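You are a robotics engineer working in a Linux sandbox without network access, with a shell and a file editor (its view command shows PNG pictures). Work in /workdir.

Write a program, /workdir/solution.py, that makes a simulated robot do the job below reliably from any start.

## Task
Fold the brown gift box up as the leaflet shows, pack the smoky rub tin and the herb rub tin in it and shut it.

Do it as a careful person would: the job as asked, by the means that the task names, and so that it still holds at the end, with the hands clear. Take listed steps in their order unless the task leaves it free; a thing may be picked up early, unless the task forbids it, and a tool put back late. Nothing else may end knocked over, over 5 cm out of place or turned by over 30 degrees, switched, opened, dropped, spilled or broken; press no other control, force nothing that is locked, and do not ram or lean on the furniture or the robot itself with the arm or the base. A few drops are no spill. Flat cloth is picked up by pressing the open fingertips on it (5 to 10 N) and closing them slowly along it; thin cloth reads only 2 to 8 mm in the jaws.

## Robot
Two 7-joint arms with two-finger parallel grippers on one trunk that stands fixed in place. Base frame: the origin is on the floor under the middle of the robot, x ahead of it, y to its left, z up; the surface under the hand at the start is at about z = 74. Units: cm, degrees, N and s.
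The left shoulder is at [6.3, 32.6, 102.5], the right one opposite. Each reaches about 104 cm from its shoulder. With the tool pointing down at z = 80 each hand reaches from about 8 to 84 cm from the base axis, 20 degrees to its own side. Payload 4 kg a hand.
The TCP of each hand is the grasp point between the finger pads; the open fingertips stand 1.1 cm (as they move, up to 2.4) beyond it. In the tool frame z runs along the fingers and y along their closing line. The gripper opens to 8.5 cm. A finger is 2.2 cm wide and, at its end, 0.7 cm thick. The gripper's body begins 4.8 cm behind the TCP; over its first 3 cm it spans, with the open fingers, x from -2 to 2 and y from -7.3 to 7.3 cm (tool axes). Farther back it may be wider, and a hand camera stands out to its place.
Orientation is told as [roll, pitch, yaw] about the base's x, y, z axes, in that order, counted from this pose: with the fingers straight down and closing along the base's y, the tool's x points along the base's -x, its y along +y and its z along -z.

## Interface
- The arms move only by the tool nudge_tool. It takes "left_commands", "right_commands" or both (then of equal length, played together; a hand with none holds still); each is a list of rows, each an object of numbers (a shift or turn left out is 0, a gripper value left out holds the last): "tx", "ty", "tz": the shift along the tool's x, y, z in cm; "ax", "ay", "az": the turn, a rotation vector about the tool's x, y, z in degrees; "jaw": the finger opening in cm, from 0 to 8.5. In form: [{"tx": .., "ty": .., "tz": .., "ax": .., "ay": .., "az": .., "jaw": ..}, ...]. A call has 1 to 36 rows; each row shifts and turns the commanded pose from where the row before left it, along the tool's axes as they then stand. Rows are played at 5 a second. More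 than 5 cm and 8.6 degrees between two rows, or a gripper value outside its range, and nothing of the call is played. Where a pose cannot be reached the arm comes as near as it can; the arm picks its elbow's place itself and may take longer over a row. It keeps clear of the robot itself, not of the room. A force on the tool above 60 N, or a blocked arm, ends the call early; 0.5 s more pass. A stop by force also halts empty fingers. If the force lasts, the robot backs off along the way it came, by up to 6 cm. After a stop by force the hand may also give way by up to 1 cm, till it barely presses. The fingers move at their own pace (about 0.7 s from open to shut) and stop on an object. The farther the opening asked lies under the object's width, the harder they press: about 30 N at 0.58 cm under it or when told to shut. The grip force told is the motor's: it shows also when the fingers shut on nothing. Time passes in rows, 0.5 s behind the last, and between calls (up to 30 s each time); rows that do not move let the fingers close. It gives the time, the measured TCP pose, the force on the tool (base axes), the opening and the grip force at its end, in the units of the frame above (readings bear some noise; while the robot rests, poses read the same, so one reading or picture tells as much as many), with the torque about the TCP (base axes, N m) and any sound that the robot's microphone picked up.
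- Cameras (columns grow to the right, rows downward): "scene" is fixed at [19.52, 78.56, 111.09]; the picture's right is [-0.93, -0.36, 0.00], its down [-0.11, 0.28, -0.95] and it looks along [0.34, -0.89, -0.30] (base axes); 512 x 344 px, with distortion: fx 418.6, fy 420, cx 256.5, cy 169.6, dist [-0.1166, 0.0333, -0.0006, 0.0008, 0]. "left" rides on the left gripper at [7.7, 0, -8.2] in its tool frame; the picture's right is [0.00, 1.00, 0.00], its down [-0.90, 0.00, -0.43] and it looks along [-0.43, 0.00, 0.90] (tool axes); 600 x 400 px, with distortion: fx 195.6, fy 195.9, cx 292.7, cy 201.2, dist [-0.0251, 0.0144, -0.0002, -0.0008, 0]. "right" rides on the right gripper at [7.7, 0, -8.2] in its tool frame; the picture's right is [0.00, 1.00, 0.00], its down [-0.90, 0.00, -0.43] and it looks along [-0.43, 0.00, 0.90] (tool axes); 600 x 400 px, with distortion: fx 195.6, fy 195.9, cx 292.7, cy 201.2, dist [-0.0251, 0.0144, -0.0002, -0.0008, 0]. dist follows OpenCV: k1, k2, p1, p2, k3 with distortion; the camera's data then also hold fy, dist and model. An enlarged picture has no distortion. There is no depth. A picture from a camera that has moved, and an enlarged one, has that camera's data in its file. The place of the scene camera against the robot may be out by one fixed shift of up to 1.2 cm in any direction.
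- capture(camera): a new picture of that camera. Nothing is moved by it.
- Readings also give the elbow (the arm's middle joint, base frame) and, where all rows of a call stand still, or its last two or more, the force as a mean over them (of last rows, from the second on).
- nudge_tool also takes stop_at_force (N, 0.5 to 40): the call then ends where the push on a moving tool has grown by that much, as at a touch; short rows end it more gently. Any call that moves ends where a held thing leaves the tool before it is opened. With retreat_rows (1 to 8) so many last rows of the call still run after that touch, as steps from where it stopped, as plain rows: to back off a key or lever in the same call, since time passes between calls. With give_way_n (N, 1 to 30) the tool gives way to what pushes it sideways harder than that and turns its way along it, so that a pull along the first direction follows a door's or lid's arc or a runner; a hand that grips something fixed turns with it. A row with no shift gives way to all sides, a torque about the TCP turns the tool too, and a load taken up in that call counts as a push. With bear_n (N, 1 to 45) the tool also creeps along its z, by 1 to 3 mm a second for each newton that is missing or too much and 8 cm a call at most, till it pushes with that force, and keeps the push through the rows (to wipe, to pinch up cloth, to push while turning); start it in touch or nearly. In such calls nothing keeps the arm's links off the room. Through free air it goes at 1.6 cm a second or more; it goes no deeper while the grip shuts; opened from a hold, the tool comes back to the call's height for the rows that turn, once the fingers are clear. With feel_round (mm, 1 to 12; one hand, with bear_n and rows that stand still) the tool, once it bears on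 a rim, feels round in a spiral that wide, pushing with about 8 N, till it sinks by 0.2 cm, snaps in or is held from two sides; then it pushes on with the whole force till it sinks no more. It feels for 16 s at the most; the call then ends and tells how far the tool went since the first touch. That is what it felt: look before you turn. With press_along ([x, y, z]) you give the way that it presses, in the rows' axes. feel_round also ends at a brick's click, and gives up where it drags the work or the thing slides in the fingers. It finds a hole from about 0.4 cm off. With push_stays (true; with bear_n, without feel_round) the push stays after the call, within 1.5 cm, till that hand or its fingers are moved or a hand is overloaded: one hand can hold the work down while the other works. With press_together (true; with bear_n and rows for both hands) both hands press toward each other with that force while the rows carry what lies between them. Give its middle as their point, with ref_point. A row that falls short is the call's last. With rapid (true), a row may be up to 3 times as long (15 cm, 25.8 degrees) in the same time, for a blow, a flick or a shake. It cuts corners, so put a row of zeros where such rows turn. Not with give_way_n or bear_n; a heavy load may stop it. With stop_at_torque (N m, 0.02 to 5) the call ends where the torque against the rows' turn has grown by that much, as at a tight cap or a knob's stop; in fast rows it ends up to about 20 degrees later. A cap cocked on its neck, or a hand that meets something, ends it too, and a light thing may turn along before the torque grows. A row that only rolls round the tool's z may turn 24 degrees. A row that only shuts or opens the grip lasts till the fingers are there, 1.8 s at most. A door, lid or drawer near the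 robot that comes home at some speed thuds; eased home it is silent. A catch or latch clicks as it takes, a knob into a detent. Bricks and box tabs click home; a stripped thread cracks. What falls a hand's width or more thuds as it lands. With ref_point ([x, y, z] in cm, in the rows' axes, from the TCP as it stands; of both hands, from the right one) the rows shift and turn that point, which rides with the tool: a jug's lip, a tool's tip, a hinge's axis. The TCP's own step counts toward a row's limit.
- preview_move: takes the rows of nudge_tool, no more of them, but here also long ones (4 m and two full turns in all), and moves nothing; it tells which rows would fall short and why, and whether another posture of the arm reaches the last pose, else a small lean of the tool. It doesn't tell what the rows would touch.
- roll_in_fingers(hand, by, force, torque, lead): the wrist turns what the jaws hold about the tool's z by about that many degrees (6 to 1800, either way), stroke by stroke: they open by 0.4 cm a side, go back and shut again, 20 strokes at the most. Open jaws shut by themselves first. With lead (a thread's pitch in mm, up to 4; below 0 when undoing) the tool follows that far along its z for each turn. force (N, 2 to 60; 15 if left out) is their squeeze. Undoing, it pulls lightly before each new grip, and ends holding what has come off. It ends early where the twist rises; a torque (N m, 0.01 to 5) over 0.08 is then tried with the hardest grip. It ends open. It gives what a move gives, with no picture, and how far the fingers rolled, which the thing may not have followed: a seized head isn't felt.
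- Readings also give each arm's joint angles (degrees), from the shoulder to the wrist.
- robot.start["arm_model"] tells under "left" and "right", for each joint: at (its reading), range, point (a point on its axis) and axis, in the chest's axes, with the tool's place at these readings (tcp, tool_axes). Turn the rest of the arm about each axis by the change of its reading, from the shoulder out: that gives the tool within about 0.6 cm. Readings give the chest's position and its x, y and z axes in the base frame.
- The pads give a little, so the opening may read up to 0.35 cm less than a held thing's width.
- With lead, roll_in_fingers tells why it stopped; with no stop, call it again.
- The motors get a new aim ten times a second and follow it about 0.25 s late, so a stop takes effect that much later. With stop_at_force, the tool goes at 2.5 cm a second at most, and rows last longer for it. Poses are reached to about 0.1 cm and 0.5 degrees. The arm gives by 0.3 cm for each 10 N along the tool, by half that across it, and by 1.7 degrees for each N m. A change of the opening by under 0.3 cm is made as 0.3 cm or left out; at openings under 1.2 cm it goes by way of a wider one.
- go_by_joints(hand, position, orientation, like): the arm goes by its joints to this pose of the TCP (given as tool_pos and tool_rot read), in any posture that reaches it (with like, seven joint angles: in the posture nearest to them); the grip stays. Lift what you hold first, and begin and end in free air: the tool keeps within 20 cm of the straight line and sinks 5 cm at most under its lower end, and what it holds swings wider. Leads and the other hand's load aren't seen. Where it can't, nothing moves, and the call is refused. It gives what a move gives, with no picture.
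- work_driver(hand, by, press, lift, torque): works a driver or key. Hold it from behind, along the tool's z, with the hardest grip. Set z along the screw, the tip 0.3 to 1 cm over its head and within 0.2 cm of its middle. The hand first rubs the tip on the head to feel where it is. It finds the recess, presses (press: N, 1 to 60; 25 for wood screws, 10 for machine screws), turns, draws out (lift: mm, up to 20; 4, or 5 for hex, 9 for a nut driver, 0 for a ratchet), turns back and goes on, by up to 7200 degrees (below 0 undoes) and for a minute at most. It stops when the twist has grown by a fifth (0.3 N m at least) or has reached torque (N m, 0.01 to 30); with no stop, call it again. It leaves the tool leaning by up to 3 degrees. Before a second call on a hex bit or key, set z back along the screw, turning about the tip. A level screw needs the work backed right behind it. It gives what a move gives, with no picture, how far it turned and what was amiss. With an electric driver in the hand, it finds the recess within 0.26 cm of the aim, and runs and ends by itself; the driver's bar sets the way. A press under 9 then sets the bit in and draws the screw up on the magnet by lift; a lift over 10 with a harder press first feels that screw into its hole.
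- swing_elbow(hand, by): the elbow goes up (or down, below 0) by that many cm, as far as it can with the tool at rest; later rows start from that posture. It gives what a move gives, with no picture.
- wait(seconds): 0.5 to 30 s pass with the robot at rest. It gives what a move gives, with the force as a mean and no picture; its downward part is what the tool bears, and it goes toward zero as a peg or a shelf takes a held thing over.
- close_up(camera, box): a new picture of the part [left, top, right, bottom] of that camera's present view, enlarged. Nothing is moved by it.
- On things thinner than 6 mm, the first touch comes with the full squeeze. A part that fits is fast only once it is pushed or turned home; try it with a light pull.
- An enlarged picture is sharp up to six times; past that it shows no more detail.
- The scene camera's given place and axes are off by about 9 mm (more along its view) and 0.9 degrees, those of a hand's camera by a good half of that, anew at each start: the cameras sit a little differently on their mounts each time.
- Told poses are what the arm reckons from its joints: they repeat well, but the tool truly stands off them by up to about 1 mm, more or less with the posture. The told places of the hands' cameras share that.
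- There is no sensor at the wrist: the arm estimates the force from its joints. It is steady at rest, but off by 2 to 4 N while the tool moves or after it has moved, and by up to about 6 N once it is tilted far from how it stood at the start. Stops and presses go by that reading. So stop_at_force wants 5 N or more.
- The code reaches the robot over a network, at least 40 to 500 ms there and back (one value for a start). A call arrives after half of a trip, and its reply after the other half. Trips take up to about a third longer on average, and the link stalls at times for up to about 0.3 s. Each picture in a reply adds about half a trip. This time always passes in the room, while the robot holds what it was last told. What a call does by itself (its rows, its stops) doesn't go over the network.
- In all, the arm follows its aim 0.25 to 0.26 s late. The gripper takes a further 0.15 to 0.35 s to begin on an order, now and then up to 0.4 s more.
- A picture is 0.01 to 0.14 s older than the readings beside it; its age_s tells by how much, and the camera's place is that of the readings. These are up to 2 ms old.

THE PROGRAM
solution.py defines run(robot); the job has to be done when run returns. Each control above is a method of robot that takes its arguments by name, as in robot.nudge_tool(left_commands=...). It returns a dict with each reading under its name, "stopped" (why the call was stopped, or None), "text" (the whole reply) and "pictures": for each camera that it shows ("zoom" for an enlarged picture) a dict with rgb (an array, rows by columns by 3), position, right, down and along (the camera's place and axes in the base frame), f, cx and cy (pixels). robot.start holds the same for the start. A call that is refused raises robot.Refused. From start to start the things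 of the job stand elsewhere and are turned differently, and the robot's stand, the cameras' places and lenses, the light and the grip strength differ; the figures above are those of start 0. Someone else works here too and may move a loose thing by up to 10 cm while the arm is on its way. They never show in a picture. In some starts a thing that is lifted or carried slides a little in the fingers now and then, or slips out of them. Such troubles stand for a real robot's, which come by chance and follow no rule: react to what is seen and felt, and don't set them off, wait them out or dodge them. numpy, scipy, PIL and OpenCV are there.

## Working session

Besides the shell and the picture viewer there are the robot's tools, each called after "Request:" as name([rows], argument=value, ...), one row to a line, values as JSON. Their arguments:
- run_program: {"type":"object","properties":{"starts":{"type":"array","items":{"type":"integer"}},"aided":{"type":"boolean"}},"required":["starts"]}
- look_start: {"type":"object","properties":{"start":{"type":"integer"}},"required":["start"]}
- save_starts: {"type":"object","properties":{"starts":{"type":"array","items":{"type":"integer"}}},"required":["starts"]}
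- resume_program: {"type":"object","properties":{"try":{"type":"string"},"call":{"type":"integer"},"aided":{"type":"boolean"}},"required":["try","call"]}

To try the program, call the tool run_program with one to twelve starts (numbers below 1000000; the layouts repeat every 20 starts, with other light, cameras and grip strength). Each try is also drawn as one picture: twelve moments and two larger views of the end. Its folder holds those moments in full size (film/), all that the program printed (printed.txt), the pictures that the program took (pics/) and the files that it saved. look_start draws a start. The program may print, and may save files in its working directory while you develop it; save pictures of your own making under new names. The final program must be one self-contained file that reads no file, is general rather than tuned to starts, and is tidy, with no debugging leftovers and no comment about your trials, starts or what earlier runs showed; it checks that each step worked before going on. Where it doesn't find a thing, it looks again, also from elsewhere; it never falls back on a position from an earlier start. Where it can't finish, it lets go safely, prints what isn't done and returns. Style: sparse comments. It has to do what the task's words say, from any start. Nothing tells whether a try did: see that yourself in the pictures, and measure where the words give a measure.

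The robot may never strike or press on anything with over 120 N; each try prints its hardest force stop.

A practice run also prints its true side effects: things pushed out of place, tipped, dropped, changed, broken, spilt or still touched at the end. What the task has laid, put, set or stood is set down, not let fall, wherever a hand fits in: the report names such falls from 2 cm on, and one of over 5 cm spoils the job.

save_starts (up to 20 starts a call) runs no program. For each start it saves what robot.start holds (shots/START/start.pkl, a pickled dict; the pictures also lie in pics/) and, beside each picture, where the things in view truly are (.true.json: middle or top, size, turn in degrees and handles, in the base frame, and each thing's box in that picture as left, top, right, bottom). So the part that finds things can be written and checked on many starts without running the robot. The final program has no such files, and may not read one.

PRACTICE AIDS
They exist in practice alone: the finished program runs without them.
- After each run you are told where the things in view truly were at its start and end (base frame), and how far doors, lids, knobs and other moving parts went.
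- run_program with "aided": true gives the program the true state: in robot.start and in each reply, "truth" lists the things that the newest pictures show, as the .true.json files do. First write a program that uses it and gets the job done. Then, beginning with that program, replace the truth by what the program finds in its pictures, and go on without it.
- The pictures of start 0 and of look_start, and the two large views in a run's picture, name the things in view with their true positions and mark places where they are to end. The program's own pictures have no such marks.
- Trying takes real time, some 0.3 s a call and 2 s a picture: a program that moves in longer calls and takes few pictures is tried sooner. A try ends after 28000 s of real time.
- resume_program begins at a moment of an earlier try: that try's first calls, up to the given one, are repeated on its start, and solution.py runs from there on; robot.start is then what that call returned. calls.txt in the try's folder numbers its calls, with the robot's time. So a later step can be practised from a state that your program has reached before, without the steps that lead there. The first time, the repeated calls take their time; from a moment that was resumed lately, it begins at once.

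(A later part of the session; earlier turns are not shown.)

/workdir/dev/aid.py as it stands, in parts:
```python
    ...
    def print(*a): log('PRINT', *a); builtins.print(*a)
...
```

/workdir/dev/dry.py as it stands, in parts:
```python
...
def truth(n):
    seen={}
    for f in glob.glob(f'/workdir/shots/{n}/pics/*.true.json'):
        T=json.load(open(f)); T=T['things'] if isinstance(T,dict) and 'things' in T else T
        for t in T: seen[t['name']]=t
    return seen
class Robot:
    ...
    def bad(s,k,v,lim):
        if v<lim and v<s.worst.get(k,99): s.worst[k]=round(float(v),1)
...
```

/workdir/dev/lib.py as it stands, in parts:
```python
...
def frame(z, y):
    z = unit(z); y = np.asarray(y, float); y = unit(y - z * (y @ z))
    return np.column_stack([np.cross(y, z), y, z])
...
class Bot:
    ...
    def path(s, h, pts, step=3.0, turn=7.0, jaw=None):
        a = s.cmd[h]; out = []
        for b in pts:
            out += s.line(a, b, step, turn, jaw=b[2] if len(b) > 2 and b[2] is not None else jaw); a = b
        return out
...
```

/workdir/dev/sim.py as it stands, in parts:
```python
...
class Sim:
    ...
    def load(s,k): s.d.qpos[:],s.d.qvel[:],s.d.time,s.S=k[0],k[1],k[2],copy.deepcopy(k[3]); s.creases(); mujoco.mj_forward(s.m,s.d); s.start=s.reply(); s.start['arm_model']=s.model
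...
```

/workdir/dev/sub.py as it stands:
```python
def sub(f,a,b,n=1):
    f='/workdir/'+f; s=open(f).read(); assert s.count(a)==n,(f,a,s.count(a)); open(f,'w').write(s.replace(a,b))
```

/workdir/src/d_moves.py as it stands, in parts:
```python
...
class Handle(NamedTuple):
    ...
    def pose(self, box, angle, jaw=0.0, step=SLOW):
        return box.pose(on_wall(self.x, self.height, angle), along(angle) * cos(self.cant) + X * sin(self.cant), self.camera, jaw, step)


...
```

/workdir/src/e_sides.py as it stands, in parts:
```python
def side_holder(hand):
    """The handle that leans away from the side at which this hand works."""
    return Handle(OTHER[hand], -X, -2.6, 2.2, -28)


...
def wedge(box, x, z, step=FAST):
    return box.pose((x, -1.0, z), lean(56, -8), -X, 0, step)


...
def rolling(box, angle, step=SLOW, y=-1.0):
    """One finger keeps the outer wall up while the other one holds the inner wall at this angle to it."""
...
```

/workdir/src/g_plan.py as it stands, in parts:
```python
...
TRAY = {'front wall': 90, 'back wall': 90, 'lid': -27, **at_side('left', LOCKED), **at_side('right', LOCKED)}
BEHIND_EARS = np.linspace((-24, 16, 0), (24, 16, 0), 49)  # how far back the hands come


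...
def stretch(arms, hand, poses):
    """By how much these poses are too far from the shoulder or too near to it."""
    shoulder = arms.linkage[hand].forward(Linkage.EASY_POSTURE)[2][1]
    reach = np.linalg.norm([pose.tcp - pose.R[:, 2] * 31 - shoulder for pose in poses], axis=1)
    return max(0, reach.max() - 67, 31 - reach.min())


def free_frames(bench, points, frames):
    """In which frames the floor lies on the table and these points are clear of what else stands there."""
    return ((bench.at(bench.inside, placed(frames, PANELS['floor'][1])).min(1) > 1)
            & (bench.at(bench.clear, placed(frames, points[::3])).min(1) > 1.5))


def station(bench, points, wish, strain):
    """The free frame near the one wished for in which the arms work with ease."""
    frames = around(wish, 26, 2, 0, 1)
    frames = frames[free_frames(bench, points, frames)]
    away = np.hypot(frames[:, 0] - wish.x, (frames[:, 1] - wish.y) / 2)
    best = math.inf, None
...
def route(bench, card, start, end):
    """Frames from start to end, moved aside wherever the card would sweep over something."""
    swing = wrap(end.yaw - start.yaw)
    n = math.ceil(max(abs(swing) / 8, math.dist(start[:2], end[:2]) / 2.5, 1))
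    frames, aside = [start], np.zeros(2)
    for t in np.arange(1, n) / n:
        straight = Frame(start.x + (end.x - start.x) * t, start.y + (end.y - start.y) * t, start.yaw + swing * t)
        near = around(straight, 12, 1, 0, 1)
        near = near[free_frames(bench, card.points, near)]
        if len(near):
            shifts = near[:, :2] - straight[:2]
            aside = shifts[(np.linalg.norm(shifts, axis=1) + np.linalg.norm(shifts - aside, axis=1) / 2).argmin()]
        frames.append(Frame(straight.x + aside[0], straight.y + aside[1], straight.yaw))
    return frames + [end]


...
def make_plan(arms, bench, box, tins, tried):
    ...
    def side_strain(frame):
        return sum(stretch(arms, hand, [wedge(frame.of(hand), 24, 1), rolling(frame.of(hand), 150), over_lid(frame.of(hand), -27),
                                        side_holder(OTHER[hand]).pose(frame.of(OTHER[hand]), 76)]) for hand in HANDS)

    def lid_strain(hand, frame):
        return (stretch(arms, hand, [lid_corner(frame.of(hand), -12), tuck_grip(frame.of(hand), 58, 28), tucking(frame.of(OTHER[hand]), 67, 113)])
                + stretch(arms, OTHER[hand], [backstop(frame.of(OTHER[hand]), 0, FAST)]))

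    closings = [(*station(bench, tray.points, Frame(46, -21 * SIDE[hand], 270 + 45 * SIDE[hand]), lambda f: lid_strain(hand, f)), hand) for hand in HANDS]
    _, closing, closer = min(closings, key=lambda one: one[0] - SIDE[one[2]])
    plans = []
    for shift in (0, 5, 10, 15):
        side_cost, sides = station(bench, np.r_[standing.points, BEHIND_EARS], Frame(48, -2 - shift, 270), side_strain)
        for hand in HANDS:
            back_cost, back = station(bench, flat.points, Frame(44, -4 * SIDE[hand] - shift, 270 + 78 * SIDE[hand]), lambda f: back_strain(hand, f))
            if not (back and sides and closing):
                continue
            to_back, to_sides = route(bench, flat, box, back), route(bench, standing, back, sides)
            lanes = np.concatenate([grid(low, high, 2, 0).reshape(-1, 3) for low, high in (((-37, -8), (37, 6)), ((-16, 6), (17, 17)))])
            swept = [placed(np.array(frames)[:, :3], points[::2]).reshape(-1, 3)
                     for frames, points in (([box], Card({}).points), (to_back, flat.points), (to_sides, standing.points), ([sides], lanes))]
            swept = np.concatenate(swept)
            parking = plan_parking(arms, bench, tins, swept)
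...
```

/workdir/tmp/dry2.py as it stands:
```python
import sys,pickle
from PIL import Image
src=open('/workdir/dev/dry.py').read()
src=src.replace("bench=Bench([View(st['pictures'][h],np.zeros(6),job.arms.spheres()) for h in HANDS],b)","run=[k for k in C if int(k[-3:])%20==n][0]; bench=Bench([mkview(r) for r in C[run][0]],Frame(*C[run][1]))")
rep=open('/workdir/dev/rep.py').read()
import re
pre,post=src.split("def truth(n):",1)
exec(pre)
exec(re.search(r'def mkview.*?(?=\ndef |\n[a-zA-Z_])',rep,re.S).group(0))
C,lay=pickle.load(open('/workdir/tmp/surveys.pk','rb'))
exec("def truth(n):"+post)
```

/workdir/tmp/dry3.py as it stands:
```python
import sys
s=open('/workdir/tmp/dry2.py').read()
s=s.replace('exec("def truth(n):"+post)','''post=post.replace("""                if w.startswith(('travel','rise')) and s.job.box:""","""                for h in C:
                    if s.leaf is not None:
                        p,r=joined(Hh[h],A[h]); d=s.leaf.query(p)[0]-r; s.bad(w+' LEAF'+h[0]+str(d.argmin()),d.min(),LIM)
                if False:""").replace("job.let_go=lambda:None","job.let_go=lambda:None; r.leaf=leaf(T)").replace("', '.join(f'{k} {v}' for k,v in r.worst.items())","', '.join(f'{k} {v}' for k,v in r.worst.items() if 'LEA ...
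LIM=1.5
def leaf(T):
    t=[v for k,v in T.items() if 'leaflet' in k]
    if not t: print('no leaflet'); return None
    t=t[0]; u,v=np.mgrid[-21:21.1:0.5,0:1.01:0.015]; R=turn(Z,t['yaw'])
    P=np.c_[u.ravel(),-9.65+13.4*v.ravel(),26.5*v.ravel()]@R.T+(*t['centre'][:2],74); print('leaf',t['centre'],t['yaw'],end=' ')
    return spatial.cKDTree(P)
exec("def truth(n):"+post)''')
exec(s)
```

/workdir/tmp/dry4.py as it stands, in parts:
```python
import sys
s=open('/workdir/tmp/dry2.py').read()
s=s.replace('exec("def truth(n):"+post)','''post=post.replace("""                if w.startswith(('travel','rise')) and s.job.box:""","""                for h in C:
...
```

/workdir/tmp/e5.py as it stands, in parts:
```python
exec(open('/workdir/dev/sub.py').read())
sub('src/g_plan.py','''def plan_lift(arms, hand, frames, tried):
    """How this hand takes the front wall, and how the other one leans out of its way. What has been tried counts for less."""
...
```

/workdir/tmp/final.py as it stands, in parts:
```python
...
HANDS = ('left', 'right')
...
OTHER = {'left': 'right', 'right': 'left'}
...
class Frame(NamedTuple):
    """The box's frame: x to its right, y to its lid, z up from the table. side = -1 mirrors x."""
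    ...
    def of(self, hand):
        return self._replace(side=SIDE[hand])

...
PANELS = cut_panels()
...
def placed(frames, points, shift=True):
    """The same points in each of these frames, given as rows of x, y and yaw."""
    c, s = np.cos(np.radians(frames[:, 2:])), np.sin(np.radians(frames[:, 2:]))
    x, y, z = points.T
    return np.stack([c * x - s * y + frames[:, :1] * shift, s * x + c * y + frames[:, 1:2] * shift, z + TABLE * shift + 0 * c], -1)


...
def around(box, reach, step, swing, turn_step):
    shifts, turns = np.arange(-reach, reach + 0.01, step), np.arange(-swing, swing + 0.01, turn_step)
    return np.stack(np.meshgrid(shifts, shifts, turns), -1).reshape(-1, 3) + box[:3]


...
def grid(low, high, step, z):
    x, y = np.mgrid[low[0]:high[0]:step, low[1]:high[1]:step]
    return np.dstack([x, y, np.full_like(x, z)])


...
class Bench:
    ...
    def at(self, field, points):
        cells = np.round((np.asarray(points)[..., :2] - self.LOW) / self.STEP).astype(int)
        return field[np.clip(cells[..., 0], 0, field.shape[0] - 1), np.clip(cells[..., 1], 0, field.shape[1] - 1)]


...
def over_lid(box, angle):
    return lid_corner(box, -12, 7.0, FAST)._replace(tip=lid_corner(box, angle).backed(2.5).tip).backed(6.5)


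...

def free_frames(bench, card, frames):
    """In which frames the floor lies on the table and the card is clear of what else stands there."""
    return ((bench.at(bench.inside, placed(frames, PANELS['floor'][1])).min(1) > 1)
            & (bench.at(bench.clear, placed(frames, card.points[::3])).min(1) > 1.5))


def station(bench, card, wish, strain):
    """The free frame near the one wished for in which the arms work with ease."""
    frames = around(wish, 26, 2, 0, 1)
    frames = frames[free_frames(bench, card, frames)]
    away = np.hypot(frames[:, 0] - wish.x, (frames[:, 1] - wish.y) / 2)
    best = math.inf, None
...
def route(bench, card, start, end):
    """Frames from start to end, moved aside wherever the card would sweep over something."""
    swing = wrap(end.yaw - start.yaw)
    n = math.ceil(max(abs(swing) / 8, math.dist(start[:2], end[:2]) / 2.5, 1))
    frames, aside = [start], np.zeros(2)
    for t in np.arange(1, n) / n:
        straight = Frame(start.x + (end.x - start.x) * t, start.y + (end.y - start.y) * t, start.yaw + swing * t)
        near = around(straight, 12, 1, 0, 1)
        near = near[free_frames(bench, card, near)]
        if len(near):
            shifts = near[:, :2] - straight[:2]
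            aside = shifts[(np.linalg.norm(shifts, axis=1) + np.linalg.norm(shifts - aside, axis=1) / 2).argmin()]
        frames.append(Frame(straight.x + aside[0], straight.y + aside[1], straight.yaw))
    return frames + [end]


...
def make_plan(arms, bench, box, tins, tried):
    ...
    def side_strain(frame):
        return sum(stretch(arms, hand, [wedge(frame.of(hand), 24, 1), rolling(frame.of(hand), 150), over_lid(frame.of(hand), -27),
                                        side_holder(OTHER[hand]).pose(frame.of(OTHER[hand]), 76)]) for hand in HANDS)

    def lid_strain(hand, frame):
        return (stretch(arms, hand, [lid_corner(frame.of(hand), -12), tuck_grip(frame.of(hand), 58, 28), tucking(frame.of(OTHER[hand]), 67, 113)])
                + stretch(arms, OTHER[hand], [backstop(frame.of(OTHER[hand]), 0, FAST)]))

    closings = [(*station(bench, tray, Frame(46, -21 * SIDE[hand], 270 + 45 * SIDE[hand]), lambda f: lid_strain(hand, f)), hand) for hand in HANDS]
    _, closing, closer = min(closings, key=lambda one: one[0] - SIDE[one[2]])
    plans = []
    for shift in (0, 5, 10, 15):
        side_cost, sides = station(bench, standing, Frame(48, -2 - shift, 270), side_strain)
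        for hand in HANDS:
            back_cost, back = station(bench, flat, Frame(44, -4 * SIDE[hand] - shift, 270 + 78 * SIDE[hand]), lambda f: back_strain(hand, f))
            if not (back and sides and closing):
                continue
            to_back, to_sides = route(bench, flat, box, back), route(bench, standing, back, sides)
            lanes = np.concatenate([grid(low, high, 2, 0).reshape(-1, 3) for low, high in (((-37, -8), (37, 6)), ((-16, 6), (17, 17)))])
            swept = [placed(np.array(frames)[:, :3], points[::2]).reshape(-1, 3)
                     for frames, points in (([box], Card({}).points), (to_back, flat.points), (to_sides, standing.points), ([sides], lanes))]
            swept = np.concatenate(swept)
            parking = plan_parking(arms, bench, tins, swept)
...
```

View /workdir/tmp/a.png

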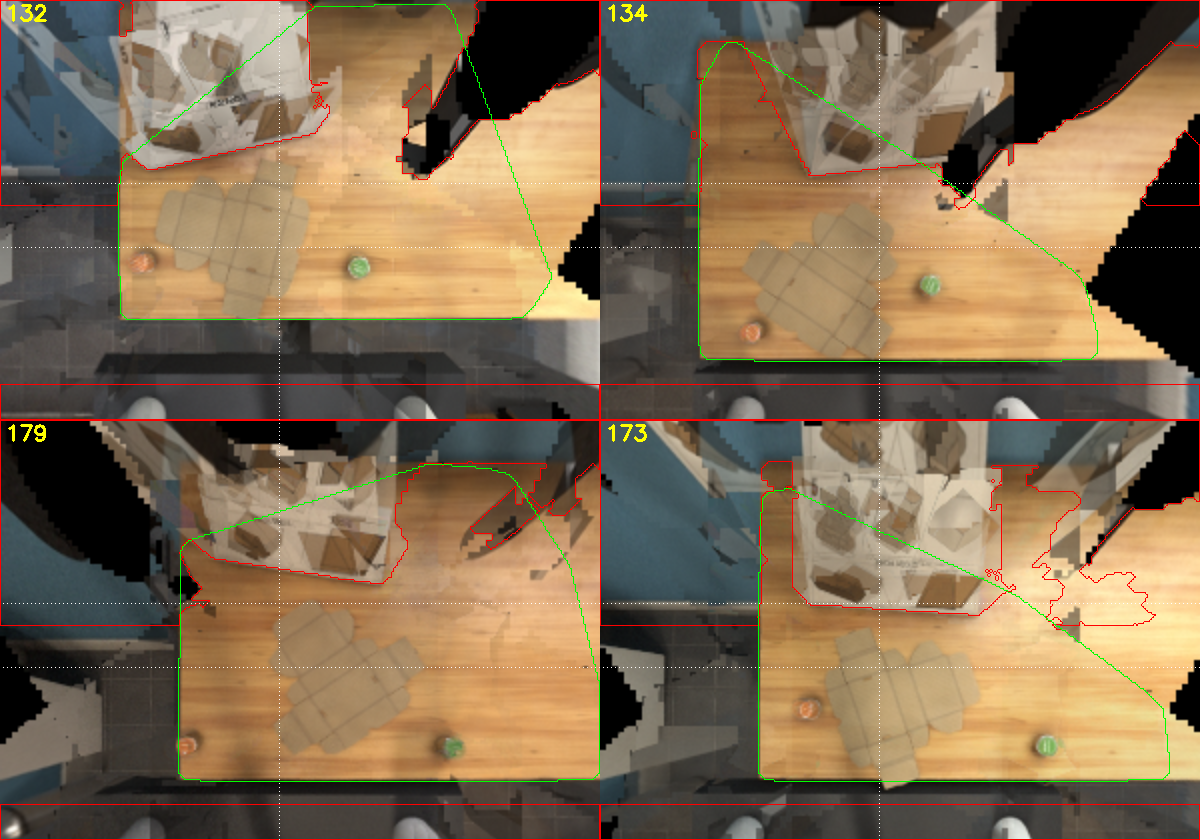

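```bash
cd /workdir && python3 - <<'E'
import sys; sys.path.insert(0,'dev')
from sub import sub
f='src/g_plan.py'
sub(f,'''def free_frames(bench, points, frames):
    """In which frames the floor lies on the table and these points are clear of what else stands there."""
    return ((bench.at(bench.inside, placed(frames, PANELS['floor'][1])).min(1) > 1)
            & (bench.at(bench.clear, placed(frames, points[::3])).min(1) > 1.5))


def station(bench, points, wish, strain):
    """The free frame near the one wished for in which the arms work with ease."""
    frames = around(wish, 26, 2, 0, 1)
    frames = frames[free_frames(bench, points, frames)]
''','''def free_frames(bench, card, frames):
    """In which frames the floor lies on the table and the card is clear of what else stands there."""
    return ((bench.at(bench.inside, placed(frames, PANELS['floor'][1])).min(1) > 1)
            & (bench.at(bench.clear, placed(frames, card.points[::3])).min(1) > 1.5))


def station(bench, card, wish, strain):
    """The free frame near the one wished for in which the arms work with ease."""
    frames = around(wish, 26, 2, 0, 1)
    frames = frames[free_frames(bench, card, frames)]
''')
sub(f,"near = near[free_frames(bench, card.points, near)]","near = near[free_frames(bench, card, near)]")
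sub(f,"station(bench, tray.points, Frame(46","station(bench, tray, Frame(46")
sub(f,"station(bench, np.r_[standing.points, BEHIND_EARS], Frame(48","station(bench, standing, Frame(48")
sub(f,"station(bench, flat.points, Frame(44","station(bench, flat, Frame(44")
sub(f,'''BEHIND_EARS = np.linspace((-24, 16, 0), (24, 16, 0), 49)  # how far back the hands come
''','''BEHIND_EARS = grid((-24, 11), (25, 18), 1, 0).reshape(-1, 3)  # where the hands pass low
''')
sub(f,'''        return sum(stretch(arms, hand, [wedge(frame.of(hand), 24, 1), rolling(frame.of(hand), 150), over_lid(frame.of(hand), -27),
                                        side_holder(OTHER[hand]).pose(frame.of(OTHER[hand]), 76)]) for hand in HANDS)
''','''        crowding = 15 * (bench.at(bench.clear, placed(np.array([frame[:3]]), BEHIND_EARS)) == 0).mean()
        return crowding + sum(stretch(arms, hand, [wedge(frame.of(hand), 24, 1), rolling(frame.of(hand), 150), over_lid(frame.of(hand), -27),
                                                   side_holder(OTHER[hand]).pose(frame.of(OTHER[hand]), 76)]) for hand in HANDS)
''')
E
OMP_NUM_THREADS=1 python3 tmp/b3.py;  OMP_NUM_THREADS=1 python3 tmp/dry3.py 13; OMP_NUM_THREADS=1 python3 tmp/dry2.py 13 14 12
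```

```text
120 l 30 [44  4] [48 -2] [ 46 -21] r {'s': [59, 32], 'h': [59, -27]}  2s
140 l 30 [44  4] [48 -2] [ 46 -21] r {'s': [59, 32], 'h': [43, -44]}  2s
121 l 30 [46  6] [48 -2] [ 46 -21] r {'s': [59, 31], 'h': [59, -31]}  4s
141 l 30 [46  6] [48 -2] [ 46 -21] r {'s': [59, 31], 'h': [59, -32]}  4s
122 l 30 [42  2] [ 50 -12] [ 46 -21] r {'s': [35, 15], 'h': [57, -53]}  4s
142 l 30 [42  2] [ 50 -12] [ 46 -21] r {'s': [35, 15], 'h': [55, -54]}  4s
123 r -30 [44 -4] [48 -2] [ 46 -21] r {'s': [59, 25], 'h': [37, -43]}  3s
143 r -30 [44 -4] [48 -2] [ 46 -21] r {'s': [59, 25], 'h': [37, -43]}  3s
164 r -30 [44 -4] [48 -2] [ 46 -21] r {'s': [59, 32]}  2s
125 r -30 [44 -4] [48 -2] [ 46 -21] r {'s': [59, 27]} gap 4.6 2s
145 r -30 [44 -4] [48 -2] [ 46 -21] r {'s': [59, 27]} gap 4.6 2s
166 l 30 [44  4] [48 -2] [ 46 -21] r {'s': [33, 19], 'h': [36, -43]} gap 2.0 2s
127 l 30 [44  4] [48 -2] [ 46 -21] r {'s': [65, 21], 'h': [37, -43]}  3s
147 l 30 [44  4] [48 -2] [ 46 -21] r {'s': [67, 20], 'h': [37, -43]}  3s
168 r -15 [44 -4] [48 -2] [ 46 -21] r {'h': [33, -19]}  2s
149 l 15 [44  4] [48 -2] [ 46 -21] r {'s': [33, 16]} gap 13.6 3s
169 l 15 [44  4] [48 -2] [ 46 -21] r {'s': [33, 16]} gap 13.6 3s
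170 l 30 [44  4] [48 -2] [ 46 -21] r {'s': [59, 25], 'h': [37, -43]} gap 1.5 4s
171 l 30 [44  4] [48 -2] [ 46 -21] r {'s': [59, 25]}  2s
132 r -30 [ 44 -14] [ 50 -10] [ 46 -21] r {'h': [35, -44]} gap 4.5 5s
172 r -30 [ 44 -14] [ 50 -10] [ 46 -21] r {'h': [35, -44]} gap 5.4 4s
173 l 15 [40  4] [46  0] [46 17] l {'s': [24, -17], 'h': [35, -44]} gap 2.0 3s
134 r -45 [44 -4] [48  6] [46 21] l {'s': [59, 30], 'h': [33, -18]}  2s
154 r -45 [44 -4] [48 -2] [ 46 -21] r {'s': [59, 30], 'h': [33, -18]}  2s
135 l 30 [44  6] [48  2] [46 21] l {} gap 6.9 6s
155 l 30 [44  6] [48  2] [46 21] l {} gap 6.9 5s
176 l 60 [44  4] [48 -2] [ 46 -21] r {'s': [59, 26], 'h': [37, -43]}  4s
137 r -30 [44 -4] [48 -2] [ 46 -21] r {'s': [59, 32], 'h': [59, -27]}  3s
177 r -30 [44 -4] [48 -2] [ 46 -21] r {'s': [59, 32], 'h': [59, -27]}  3s
139 l 60 [44  4] [48 -2] [ 46 -21] r {'s': [33, 19], 'h': [35, -44]}  2s
179 l 60 [44  4] [48 -2] [ 46 -21] r {'s': [33, 19], 'h': [35, -44]}  2s
leaf [71.7, -4.2, 87.3] -93.0 13 827s sw10 ('l', [40, 4], [46, 0], [46, 17], 'l') fold_ear LEAFl5 1.1, travel<fold_ear LEAFr5 0.2, fold_ear LEAFr5 -0.2
13 827s sw10 ('l', [40, 4], [46, 0], [46, 17], 'l') raise_side lq7 -29.3, rise<travel lq6 -3.6, travel<fold_tuck lq6 -4.1
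14 850s sw13 ('r', [44, -4], [48, 6], [46, 21], 'l') travel<lift_front ARM -1.7, lift_front_wall ARM -1.5
12 828s sw14 ('r', [44, -14], [50, -10], [46, -21], 'r') fold_ear lq7 -11.6, rise<travel lq7 -10.7
```

```bash
cd /workdir && sed -i 's/crowding = 15 \*/crowding = 0 */' src/g_plan.py && OMP_NUM_THREADS=1 python3 tmp/dry2.py 13 14 12; sed -i 's/crowding = 0 \*/crowding = 15 */' src/g_plan.py; python3 - <<'E'
import pickle
st=pickle.load(open('/workdir/shots/13/start.pkl','rb'))
for h in ('left','right'): print(st['arm_model'][h]['range'])
E
```

```text
13 809s sw9 ('l', [40, 4], [48, -2], [46, 17], 'l') rise<travel lq6 -3.7, travel<fold_tuck lq6 -4.2
14 857s sw13 ('r', [44, -4], [48, -2], [46, 21], 'l') travel<lift_front ARM -1.7, lift_front_wall ARM -1.5, travel<fold_ear lq7 -3.3, fold_ear lq7 -7.2
12 813s sw13 ('r', [44, -14], [50, -12], [46, -21], 'r') travel<fold_ear lq7 -3.5, fold_ear lq7 -5.1, raise_side lq7 -3.7
[[-175.0, 175.0], [-126.0, 126.0], [-175.0, 175.0], [2.0, 145.0], [-175.0, 175.0], [-117.0, 117.0], [-175.0, 175.0]]
[[-175.0, 175.0], [-126.0, 126.0], [-175.0, 175.0], [2.0, 145.0], [-175.0, 175.0], [-117.0, 117.0], [-175.0, 175.0]]
```

```bash
cd /workdir && cat > tmp/dry5.py <<'E'
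import sys
s=open('/workdir/tmp/dry2.py').read()
s=s.replace('exec("def truth(n):"+post)','''post=post.replace("""                s.bad(f'{w} {h[0]}q""","""                if not LOG[h] or LOG[h][-1][0]!=w: LOG[h].append([w,[]])
                LOG[h][-1][1].append(q.copy())
                s.bad(f'{w} {h[0]}q""").replace("job.let_go=lambda:None","job.let_go=lambda:None; global make_plan; mp=make_plan; make_plan=lambda *a:mp(*a)._replace(sides=Frame(*SID,270))")
LOG={'left':[],'right':[]}
SID=float(sys.argv.pop()),float(sys.argv.pop()); SID=SID[::-1]
exec("def truth(n):"+post)
for h in LOG:
    for w,Q in LOG[h]:
        Q=np.array(Q)
        if not w.startswith(('travel','rise')) and np.abs(Q[:,6]).max()>150: print(h,w,np.round(Q[0]).astype(int),'q7',int(Q[:,6].min()),int(Q[:,6].max()))''')
exec(s)
E
for p in "48 -2" "46 0" "44 -2"; do OMP_NUM_THREADS=1 python3 tmp/dry5.py 13 $p; done; grep -h "q7=" runs/0[34]*/log.txt | awk '{print $1, $0}' | grep -o "^[a-z]*[0-9]* .*q7=[-0-9]*" | sed 's/ .*\([LR]\):.*q7=/ \1 /' | sed 's/[0-9]* / /' | sort | uniq -c | sort -rn | head -20
```

```text
13 828s sw10 ('l', [40, 4], [48, -2], [46, 17], 'l') rise<travel lq6 -3.7, travel<fold_tuck lq6 -4.2
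left fold_ear [   9   69   35   68  -76   98 -159] q7 -164 -150
left fold_ear [-48  55 -55 133 -18  11 169] q7 148 169
left raise_side [-43  55 -29 112 -45  45 156] q7 94 173
left fold_wing [-34  66 -52  80 -14  58 158] q7 158 162
right pick_tin [-37  16 -14 126  -1  50 156] q7 154 156
right take_tin [-35  30 -12 132   2  30 154] q7 153 154
right move_tin [-34  32 -11 132   2  28 154] q7 153 153
right set_tin [-34  36 -11 120   3  36 154] q7 153 154
right lift_front_wall [ -8  50 -41 121 -11   8 176] q7 175 177
right raise_side [-52  59 -37 108 -29  45 144] q7 70 154
13 827s sw10 ('l', [40, 4], [46, 0], [46, 17], 'l') raise_side lq7 -29.3, rise<travel lq6 -3.6, travel<fold_tuck lq6 -4.1
left fold_ear [  11   69   42   73  -79  103 -154] q7 -159 -146
left fold_ear [-52  54 -54 135 -20  11 174] q7 152 174
left raise_side [-42  53 -22 114 -48  49 162] q7 152 204
left fold_wing [-37  64 -51  84 -15  58 161] q7 161 166
right pick_tin [-37  16 -14 126  -1  50 156] q7 154 156
right take_tin [-35  30 -12 132   2  30 154] q7 153 154
right move_tin [-34  32 -11 132   2  28 154] q7 153 153
right set_tin [-34  36 -11 120   3  36 154] q7 153 154
right lift_front_wall [ -8  50 -41 121 -11   8 176] q7 175 177
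right raise_side [-53  59 -38 113 -32  41 147] q7 92 156
13 820s sw10 ('l', [40, 4], [44, -2], [46, 17], 'l') raise_side lq7 -39.3, rise<travel lq6 -3.5, travel<fold_tuck lq6 -4.1
left fold_ear [-30  72 -48  77  -7  60 168] q7 146 168
left fold_ear [-51  56 -57 140 -14   5 166] q7 147 165
left raise_side [-41  52 -21 119 -52  47 167] q7 160 214
left roll_inner_wall [ -25   43  -51  132 -168    5  158] q7 142 157
left fold_wing [-36  63 -51  89 -18  54 163] q7 162 167
right pick_tin [-37  16 -14 126  -1  50 156] q7 154 156
right take_tin [-35  30 -12 132   2  30 154] q7 153 154
right move_tin [-34  32 -11 132   2  28 154] q7 153 153
right set_tin [-34  36 -11 120   3  36 154] q7 153 154
right lift_front_wall [ -8  50 -41 121 -11   8 176] q7 175 177
right raise_side [-55  57 -36 115 -32  43 150] q7 93 160
      2 wait R -174
      2 foldear R -174
      1 raisside L 166
      1 foldear R -169
      1 foldear R -167
      1 foldear L 167
```

```bash
cd /workdir && cat dev/mk.sh && sh dev/mk.sh && python3 -m py_compile solution.py && cat dev/stat.py | head -40
```

```text
#!/bin/bash
cd /workdir; cat src/*.py dev/aid.py "$@" > solution.py; python3 -m py_compile solution.py && rm -rf __pycache__
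"""One line a try: the true angles at telling moments."""
import sys,re
for d in sys.argv[1:]:
    A={}; out=[]; L=open(d+'/log.txt').read().split('\n'); pushes=0; prev=''; fmax=0
    for l in L:
        w=l.split()
        if not w: continue
        if w[0] in ('==','PRINT','END','STOP','KEY','TEXT','tin','check','swing','plan','errors'):
            if w[0]=='PRINT': out.append('<'+l[6:60]+'>')
            if w[0]=='STOP' and 'left the tool' not in l: out.append('<'+l[15:75]+'>')
            continue
        before=dict(A); A.update({k:int(v) for k,v in re.findall(r'\b([A-Z]+)=(-?\d+)',l)})
        for f in re.findall(r':F(-?\d+),(-?\d+),(-?\d+)',l): fmax=max(fmax,sum(int(x)**2 for x in f)**.5)
        t=w[0]
        if t.startswith('liftfronwall') and int(t[12:])%7 in (2,4): out.append(('F'+str(max([abs(int(x)) for f in re.findall(r':F(-?\d+),(-?\d+)',l) for x in f],default='?'))) if int(t[12:])%7==2 else f"FW{A.get('FW')}")
        if t=='foldbackwall3' and prev=='foldbackwall2' and A.get('BW',0)<110: out.append(f"BW{A.get('BW')}")
        if t=='foldear4': out.append('/'.join(str(A[k]) for k in A if k.endswith('E') and before.get(k)!=A[k]))
        if t=='rollinnewall1': out.append(f"|BW{A.get('BW')}")
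        if t.startswith('lockinnewall'): pushes=int(t[12:])
        if prev.startswith('lockinnewall') and not t.startswith('lockinnewall'): out.append(f"p{pushes-4}{'c' if 'click' in l else ' NOCLICK'}")
        if t=='foldwing2': out.append('W'+'/'.join(str(A[k]) for k in ('LLW','RLW') if before.get(k)!=A.get(k)))
        if t=='bendtuck4': out.append(f"L{A.get('L')} T{A.get('TF')}")
        prev=t
    print(d[-3:],*out,f'max{fmax:.0f}N')
```

Request:
run_program(starts=[193,185,198], aided=true)

```text
start 193: the program ran to its end; ended at 931 s after 381 calls; force stops 0; side effects: none; picture: runs/047_start193/film.png
truly, at the start (base frame, cm): brown gift box middle [37.8, 0.3, 74.1], turned -161.0 degrees; smoky rub tin middle [37.7, 16.8, 75.2], turned -68.0 degrees; brown gift box inside top [37.9, -0.1, 74.3], turned -161.0 degrees; herb rub tin middle [29.2, -41.2, 75.2], turned -3.0 degrees; brown gift box left inner wall middle [54.0, 5.9, 74.1], turned to -0.0 degrees (shut 90.0, open 0.0); brown gift box left wall top middle [51.2, 4.9, 74.1], turned to -0.0 degrees (shut 90.0, open 0.0); brown gift box left outer wall middle [48.2, 3.9, 74.1], turned to -0.0 degrees (shut 90.0, open 0.0); brown gift box left front ear middle [44.9, 10.9, 74.1], turned to -0.0 degrees (shut 90.0, open 0.0); gift box leaflet middle [71.7, -4.2, 87.3], turned -93.0 degrees; brown gift box left back ear middle [50.0, -3.7, 74.1], turned to 0.0 degrees (shut 90.0, open 0.0); brown gift box front wall middle [35.2, 7.7, 74.1], turned to 0.0 degrees (shut 90.0, open 0.0); brown gift box tuck flap middle [45.3, -21.5, 74.1], turned to -0.0 degrees (shut 90.0, open 0.0); brown gift box back wall middle [40.3, -7.2, 74.1], turned to -0.0 degrees (shut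 90.0, open 0.0); brown gift box left lid wing middle [51.6, -11.6, 74.1], turned to 0.0 degrees (shut 90.0, open 0.0); brown gift box lid middle [42.9, -14.5, 74.1], turned to -0.0 degrees (shut 90.0, open 0.0); brown gift box right lid wing middle [34.2, -17.6, 74.1], turned to 0.0 degrees (shut 90.0, open 0.0)
truly, at the end (base frame, cm): brown gift box right wall top middle [51.7, -20.4, 79.7], turned to 80.9 degrees (shut 90.0, open 0.0); brown gift box right lid wing middle [51.2, -19.8, 77.4], turned to 88.9 degrees (shut 90.0, open 0.0); brown gift box right inner wall middle [51.4, -20.2, 77.1], turned to 98.2 degrees (shut 90.0, open 0.0); brown gift box right outer wall middle [51.9, -20.6, 76.9], turned to 89.6 degrees (shut 90.0, open 0.0); brown gift box lid middle [45.8, -15.0, 79.4], turned to 91.4 degrees (shut 90.0, open 0.0); brown gift box front wall middle [42.3, -18.9, 76.9], turned to 89.2 degrees (shut 90.0, open 0.0); brown gift box tuck flap middle [42.5, -18.7, 76.8], turned to 88.2 degrees (shut 90.0, open 0.0); brown gift box left wall top middle [39.8, -9.7, 79.7], turned to 82.3 degrees (shut 90.0, open 0.0); brown gift box back wall middle [49.1, -11.3, 76.9], turned to 91.3 degrees (shut 90.0, open 0.0); brown gift box left lid wing middle [40.4, -10.2, 77.4], turned to 88.9 degrees (shut 90.0, open 0.0); brown gift box left inner wall middle [40.0, -9.9, 77.1], turned to 96.9 degrees (shut 90.0, open 0.0); brown gift box left outer wall middle [39.5, -9.5, 76.9], turned to 89.5 degrees (shut 90.0, open 0.0); gift box leaflet middle [71.7, -4.1, 87.3], turned -93.0 degrees
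truly, parts that move: brown gift box left inner wall turns from 90 (shut) to 0 (open) degrees: -0 at the start, -0 to 111.4 on the way, 96.9 at the end; brown gift box left wall top turns from 90 (shut) to 0 (open) degrees: -0 at the start, -0 to 99 on the way, 82.3 at the end; brown gift box left outer wall turns from 90 (shut) to 0 (open) degrees: -0 at the start, -0 to 90.5 on the way, 89.5 at the end; brown gift box left front ear turns from 90 (shut) to 0 (open) degrees: -0 at the start, -0.2 to 156.9 on the way, 89.4 at the end; brown gift box left back ear turns from 90 (shut) to 0 (open) degrees: 0 at the start, -78.8 to 161 on the way, 89.5 at the end; brown gift box front wall turns from 90 (shut) to 0 (open) degrees: 0 at the start, 0 to 123.7 on the way, 89.2 at the end; brown gift box tuck flap turns from 90 (shut) to 0 (open) degrees: -0 at the start, -4.4 to 112.6 on the way, 88.2 at the end; brown gift box back wall turns from 90 (shut) to 0 (open) degrees: -0 at the start, -0 to 164.2 on the way, 91.3 at the end

start 185: the program ran to its end; ended at 953 s after 357 calls; force stops 0; side effects: none; picture: runs/047_start185/film.png
truly, at the start (base frame, cm): brown gift box middle [35.3, 3.8, 74.1], turned -72.0 degrees; smoky rub tin middle [34.3, 26.9, 75.2], turned 145.0 degrees; brown gift box inside top [35.7, 3.9, 74.3], turned -72.0 degrees; herb rub tin middle [34.3, -27.8, 75.2], turned 106.0 degrees; brown gift box right inner wall middle [40.5, -12.6, 74.1], turned to -0.0 degrees (shut 90.0, open 0.0); brown gift box right wall top middle [39.6, -9.7, 74.1], turned to -0.0 degrees (shut 90.0, open 0.0); brown gift box right outer wall middle [38.6, -6.8, 74.1], turned to -0.0 degrees (shut 90.0, open 0.0); brown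 gift box left lid wing middle [47.5, 17.3, 74.1], turned to 0.0 degrees (shut 90.0, open 0.0); brown gift box right back ear middle [45.8, -3.6, 74.1], turned to 0.0 degrees (shut 90.0, open 0.0); brown gift box left back ear middle [39.6, 15.9, 74.1], turned to 0.0 degrees (shut 90.0, open 0.0); brown gift box right front ear middle [31.0, -8.3, 74.1], turned to -0.0 degrees (shut 90.0, open 0.0); brown gift box left inner wall middle [30.1, 20.2, 74.1], turned to -0.0 degrees (shut 90.0, open 0.0); brown gift box right lid wing middle [53.0, -0.2, 74.1], turned to 0.0 degrees (shut 90.0, open 0.0); brown gift box left wall top middle [31.0, 17.3, 74.1], turned to -0.0 degrees (shut 90.0, open 0.0); brown gift box left outer wall middle [31.9, 14.4, 74.1], turned to -0.0 degrees (shut 90.0, open 0.0); brown gift box lid middle [50.2, 8.5, 74.1], turned to -0.0 degrees (shut 90.0, open 0.0)
truly, at the end (base frame, cm): brown gift box right wall top middle [51.5, -26.2, 79.7], turned to 84.3 degrees (shut 90.0, open 0.0); brown gift box right lid wing middle [51.0, -25.6, 77.4], turned to 89.6 degrees (shut 90.0, open 0.0); brown gift box right outer wall middle [51.8, -26.4, 76.9], turned to 89.5 degrees (shut 90.0, open 0.0); brown gift box right inner wall middle [51.3, -25.9, 77.0], turned to 94.9 degrees (shut 90.0, open 0.0); brown gift box lid middle [45.6, -20.7, 79.4], turned to 91.4 degrees (shut 90.0, open 0.0); brown gift box front wall middle [42.1, -24.6, 76.9], turned to 89.2 degrees (shut 90.0, open 0.0); brown gift box tuck flap middle [42.3, -24.4, 76.8], turned to 88.2 degrees (shut 90.0, open 0.0); brown gift box left wall top middle [39.7, -15.4, 79.7], turned to 84.5 degrees (shut 90.0, open 0.0); brown gift box left lid wing middle [40.3, -15.9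, 77.4], turned to 89.8 degrees (shut 90.0, open 0.0); brown gift box back wall middle [49.0, -17.0, 76.9], turned to 91.3 degrees (shut 90.0, open 0.0); brown gift box left outer wall middle [39.4, -15.1, 76.9], turned to 89.5 degrees (shut 90.0, open 0.0); brown gift box left inner wall middle [40.0, -15.6, 77.0], turned to 94.8 degrees (shut 90.0, open 0.0); gift box leaflet middle [78.6, -1.7, 87.3], turned -79.0 degrees
truly, parts that move: brown gift box right inner wall turns from 90 (shut) to 0 (open) degrees: -0 at the start, -0 to 108.9 on the way, 94.9 at the end; brown gift box right wall top turns from 90 (shut) to 0 (open) degrees: -0 at the start, -0 to 97.2 on the way, 84.3 at the end; brown gift box right outer wall turns from 90 (shut) to 0 (open) degrees: -0 at the start, -0 to 90.6 on the way, 89.5 at the end; brown gift box left lid wing turns from 90 (shut) to 0 (open) degrees: 0 at the start, 0 to 172 on the way, 89.8 at the end; brown gift box right back ear turns from 90 (shut) to 0 (open) degrees: 0 at the start, -78.8 to 155.4 on the way, 89.5 at the end; brown gift box left back ear turns from 90 (shut) to 0 (open) degrees: 0 at the start, -78.8 to 157 on the way, 89.5 at the end; brown gift box right front ear turns from 90 (shut) to 0 (open) degrees: -0 at the start, -0.1 to 159.1 on the way, 89.4 at the end; brown gift box left inner wall turns from 90 (shut) to 0 (open) degrees: -0 at the start, -0 to 108.2 on the way, 94.8 at the end

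start 198: the program ran to its end; ended at 925 s after 388 calls; force stops 0; side effects: none; picture: runs/047_start198/film.png
truly, at the start (base frame, cm): brown gift box middle [51.1, -3.8, 74.1], turned -89.0 degrees; smoky rub tin middle [37.5, 8.0, 75.2], turned 98.0 degrees; brown gift box inside top [51.5, -3.8, 74.3], turned -89.0 degrees; herb rub tin middle [50.5, -41.3, 75.2], turned -24.0 degrees; brown gift box left wall top middle [50.9, 10.4, 74.1], turned to -0.0 degrees (shut 90.0, open 0.0); brown gift box left inner wall middle [50.8, 13.4, 74.1], turned to -0.0 degrees (shut 90.0, open 0.0); brown gift box left outer wall middle [50.9, 7.3, 74.1], turned to -0.0 degrees (shut 90.0, open 0.0); brown gift box left back ear middle [58.7, 6.6, 74.1], turned to 0.0 degrees (shut 90.0, open 0.0); brown gift box left front ear middle [43.2, 6.3, 74.1], turned to -0.0 degrees (shut 90.0, open 0.0); brown gift box left lid wing middle [66.6, 5.6, 74.1], turned to 0.0 degrees (shut 90.0, open 0.0); brown gift box back wall middle [59.0, -3.7, 74.1], turned to -0.0 degrees (shut 90.0, open 0.0); brown gift box front wall middle [43.2, -3.9, 74.1], turned to 0.0 degrees (shut 90.0, open 0.0); brown gift box lid middle [66.7, -3.5, 74.1], turned to -0.0 degrees (shut 90.0, open 0.0); brown gift box right inner wall middle [51.4, -21.0, 74.1], turned to -0.0 degrees (shut 90.0, open 0.0); brown gift box right wall top middle [51.3, -18.0, 74.1], turned to -0.0 degrees (shut 90.0, open 0.0); brown gift box tuck flap middle [74.1, -3.4, 74.1], turned to -0.0 degrees (shut 90.0, open 0.0)
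truly, at the end (base frame, cm): brown gift box right wall top middle [51.8, -26.3, 79.7], turned to 82.6 degrees (shut 90.0, open 0.0); brown gift box right lid wing middle [51.3, -25.7, 77.4], turned to 89.0 degrees (shut 90.0, open 0.0); brown gift box right inner wall middle [51.6, -26.1, 77.1], turned to 96.6 degrees (shut 90.0, open 0.0); brown gift box right outer wall middle [52.1, -26.5, 76.9], turned to 89.5 degrees (shut 90.0, open 0.0); brown gift box lid middle [46.0, -20.8, 79.4], turned to 91.4 degrees (shut 90.0, open 0.0); brown gift box front wall middle [42.4, -24.7, 76.9], turned to 89.2 degrees (shut 90.0, open 0.0); brown gift box tuck flap middle [42.6, -24.4, 76.8], turned to 88.1 degrees (shut 90.0, open 0.0); brown gift box left wall top middle [40.1, -15.4, 79.7], turned to 83.1 degrees (shut 90.0, open 0.0); brown gift box left lid wing middle [40.7, -15.9, 77.4], turned to 88.9 degrees (shut 90.0, open 0.0); brown gift box back wall middle [49.4, -17.1, 76.9], turned to 91.2 degrees (shut 90.0, open 0.0); brown gift box left outer wall middle [39.9, -15.2, 76.9], turned to 89.5 degrees (shut 90.0, open 0.0); brown gift box left inner wall middle [40.4, -15.6, 77.1], turned to 96.1 degrees (shut 90.0, open 0.0)
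truly, parts that move: brown gift box left wall top turns from 90 (shut) to 0 (open) degrees: -0 at the start, -0 to 98.9 on the way, 83.1 at the end; brown gift box left inner wall turns from 90 (shut) to 0 (open) degrees: -0 at the start, -0 to 109.3 on the way, 96.1 at the end; brown gift box left outer wall turns from 90 (shut) to 0 (open) degrees: -0 at the start, -0 to 90.5 on the way, 89.5 at the end; brown gift box left back ear turns from 90 (shut) to 0 (open) degrees: 0 at the start, -78.8 to 159.5 on the way, 89.5 at the end; brown gift box left front ear turns from 90 (shut) to 0 (open) degrees: -0 at the start, -0.1 to 155.5 on the way, 89.4 at the end; brown gift box left lid wing turns from 90 (shut) to 0 (open) degrees: 0 at the start, 0 to 170.5 on the way, 88.9 at the end; brown gift box back wall turns from 90 (shut) to 0 (open) degrees: -0 at the start, -0 to 164.1 on the way, 91.2 at the end; brown gift box front wall turns from 90 (shut) to 0 (open) degrees: 0 at the start, 0 to 123.4 on the way, 89.2 at the end
```

```bash
cd /workdir; python3 dev/stat.py runs/047_*; for n in 193 185 198; do echo "--- $n"; grep -E "plan|PRINT|STOP|KEY|BAD|q[1-7]=" runs/047_start$n/log.txt | cut -c1-170; grep -E "^foldbackwall" runs/047_start$n/log.txt | cut -c1-150; done
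```

```text
185 F17 FW56 BW92 93 94 92 95 |BW82 p1c |BW88 p1c W90 W90 L24 T52 max42N
193 F21 FW61 BW92 96 93 90 94 |BW82 p1c |BW87 p1c W88 W87 L24 T51 max41N
198 F15 FW48 BW91 94 92 94 94 |BW82 p1c |BW88 p1c W89 W87 L24 T51 max37N
--- 193
   plan left 1 15 1 [ 40   4 192] [ 46   0 270] [ 46 -15 315] right
taketin1 78s  R:w8.04 q4=136 
taketin2 80s  R:w5.09 q4=135 
foldear1 338s  L:q4=135 
drophand2 361s  R:q4=136 
foldear1 428s  R:q4=137 
  KEY heard click
  KEY heard click
== look q0.55 8cpu 632s err 0.03 0.02 0.5 LIW=107/97 LWT=69/82 BAD
carrbylid1 824s box(45.9,-14.9,0.0) -45 t0 R:q6=107 
droplidupwa1 826s L=-19 R:w3.00 q6=117 
  KEY right hand out of reach, approached as far as the arm can row 1 (row 1: joint 6 at its end (1 is at the shoulder); short by 1.1 cm and 8.0 degrees)
foldbackwall1 191s FW=81 BW=64 L=-22 box(40.0,4.2,0.0) -168 t1 R:F1,-8,-2 [[2.89, 13.19, 10.43, -2]] 
foldbackwall2 196s FW=60 BW=128 L=-36 R:F0,-1,10 [[2.77, 1.37, 12.16, 10]] 
foldbackwall3 198s LBE=-12 BW=144 L=-43 RBE=-12 L:F-2,5,5 R:F-4,-3,28 w0.43 e1.3 [[2.75, -0.75, 10.97, 28]] 
foldbackwall1 229s LBE=-45 FW=75 TF=-0 BW=89 L=-20 RBE=-45 R:F3,2,-2 [[2.81, 7.87, 12.94, -2]] 
foldbackwall2 231s BW=92 L=-28 R:w3.00 [[3.06, 7.94, 12.93, -2]] 
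foldbackwall3 233s L=-31 [[3.03, 10.99, 21.41, -1]] 
--- 185
   plan right -1 -30 1 [ 44  -4 348] [ 48  -2 270] [ 46 -21 315] right
taketin1 45s box(35.3,3.8,-0.1) -72 t0 L:F0,-2,2 w8.03 q4=136 R:F0,1,0 w8.53 
taketin2 47s  L:w5.05 q4=135 
  STOP stopped in row 12 (right hand): the held thing left the tool; the commanded pose is now th
  KEY heard click
== look q0.60 8cpu 547s err -0.01 -0.10 0.2 RFE=97/89 BAD
raisside1 579s box(47.6,-2.4,2.2) -90 t12 L:w0.00 q7=165 R:F0,2,-2 
  KEY heard click
== look q0.60 8cpu 633s err -0.05 -0.11 0.4 LIW=120/95 LWT=55/84 BAD
taketin1 690s  R:w8.03 q4=136 
taketin2 691s  R:w5.08 q4=136 
carrbylid1 843s BW=90 box(45.7,-20.7,-0.1) -45 t0 R:q6=108 
droplidupwa1 846s L=-24 R:w2.96 q6=113 
tuckin4 927s L=63 R:q4=136 
foldbackwall1 172s L=-17 FW=81 BW=62 TF=-4 box(44.3,-4.5,0.0) -12 t0 L:w0.43 [[-3.08, 13.19, 10.65, 4]] 
foldbackwall2 177s L=-30 FW=60 BW=125 TF=-2 L:w0.32 e0.6 [[-2.97, 1.43, 12.48, 9]] 
foldbackwall3 180s RBE=-9 LBE=-9 L=-40 BW=142 TF=-5 L:F-3,0,24 w0.49 e1.6 [[-2.97, -0.93, 11.15, 24]] 
foldbackwall1 213s RBE=-45 LBE=-45 L=-20 FW=77 BW=87 TF=1 box(44.3,-4.2,0.1) -11 t2 L:F2,-2,1 R:F0,3,0 [[-2.89, 8.01, 13.17, 1]] 
foldbackwall2 214s L=-27 BW=92 box(44.4,-4.2,0.0) -12 t0 L:w2.99 [[-3.21, 8.02, 13.12, 2]] 
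foldbackwall3 216s L=-30 [[-3.22, 11.13, 21.63, 0]] 
--- 198
   plan left 1 30 1 [ 42   2 192] [ 50 -12 270] [ 46 -21 315] right
liftfronwall7 130s box(51.3,-3.6,-0.1) -89 t0 R:F2,0,-1 q6=112 
  KEY right hand out of reach, approached as far as the arm can row 1 (row 1: joint 6 at its end (1 is at the shoulder); short by 0.9 cm and 0.0 degrees)
  KEY right hand out of reach, approached as far as the arm can row 1 (row 1: joint 6 at its end (1 is at the shoulder); short by 1.3 cm and 1.0 degrees)
  KEY right hand out of reach, approached as far as the arm can row 1 (row 1: joint 6 at its end (1 is at the shoulder); short by 1.9 cm and 2.0 degrees)
  KEY right hand out of reach, approached as far as the arm can row 1 (row 1: joint 6 at its end (1 is at the shoulder); short by 2.5 cm and 1.0 degrees)
  KEY right hand out of reach, approached as far as the arm can row 1 (row 1: joint 6 at its end (1 is at the shoulder); short by 2.3 cm and 1.0 degrees)
  KEY right hand out of reach, approached as far as the arm can row 1 (row 1: joint 6 at its end (1 is at the shoulder); short by 2.2 cm and 1.0 degrees)
  KEY right hand out of reach, approached as far as the arm can row 1 (row 1: joint 6 at its end (1 is at the shoulder); short by 1.2 cm and 2.0 degrees)
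  KEY right hand out of reach, approached as far as the arm can row 1 (row 1: joint 6 at its end (1 is at the shoulder); short by 3.3 cm and 3.0 degrees)
  STOP stopped in row 12 (right hand): the held thing left the tool; the commanded pose is now th
  KEY heard click
  KEY heard click
== look q0.60 7cpu 642s err -0.04 -0.05 -0.1 LWT=68/83 LIW=109/96 LFE=80/89 BAD
carrbylid1 825s box(45.9,-21.0,-0.1) -45 t0 R:F2,-1,6 q6=109 
droplidupwa1 828s L=-25 R:F0,1,-1 w2.95 q6=114 
tuckin4 900s L=63 R:w4.61 q4=135 
foldbackwall1 214s BW=65 FW=81 L=-23 box(42.1,2.7,-0.1) -169 t0 L:F0,9,0 R:F1,-14,8 e0.7 [[2.96, 13.67, 10.76, 8]] 
foldbackwall2 218s BW=136 FW=60 L=-44 box(42.1,2.3,-0.1) -169 t0 R:F3,0,13 [[2.88, 1.03, 12.31, 13]] 
foldbackwall3 220s LBE=-15 BW=145 TF=-4 RBE=-15 L:F0,3,-1 R:F1,1,30 e1.3 [[2.87, -0.8, 10.94, 30]] 
foldbackwall1 250s LBE=-45 BW=88 FW=75 L=-19 TF=1 RBE=-45 R:F3,1,0 [[2.9, 7.99, 12.77, 0]] 
foldbackwall2 252s BW=91 L=-28 R:w3.00 [[3.07, 8.18, 12.85, -1]] 
foldbackwall3 253s L=-30 R:F-2,0,0 [[3.01, 11.24, 21.33, 0]] 
```

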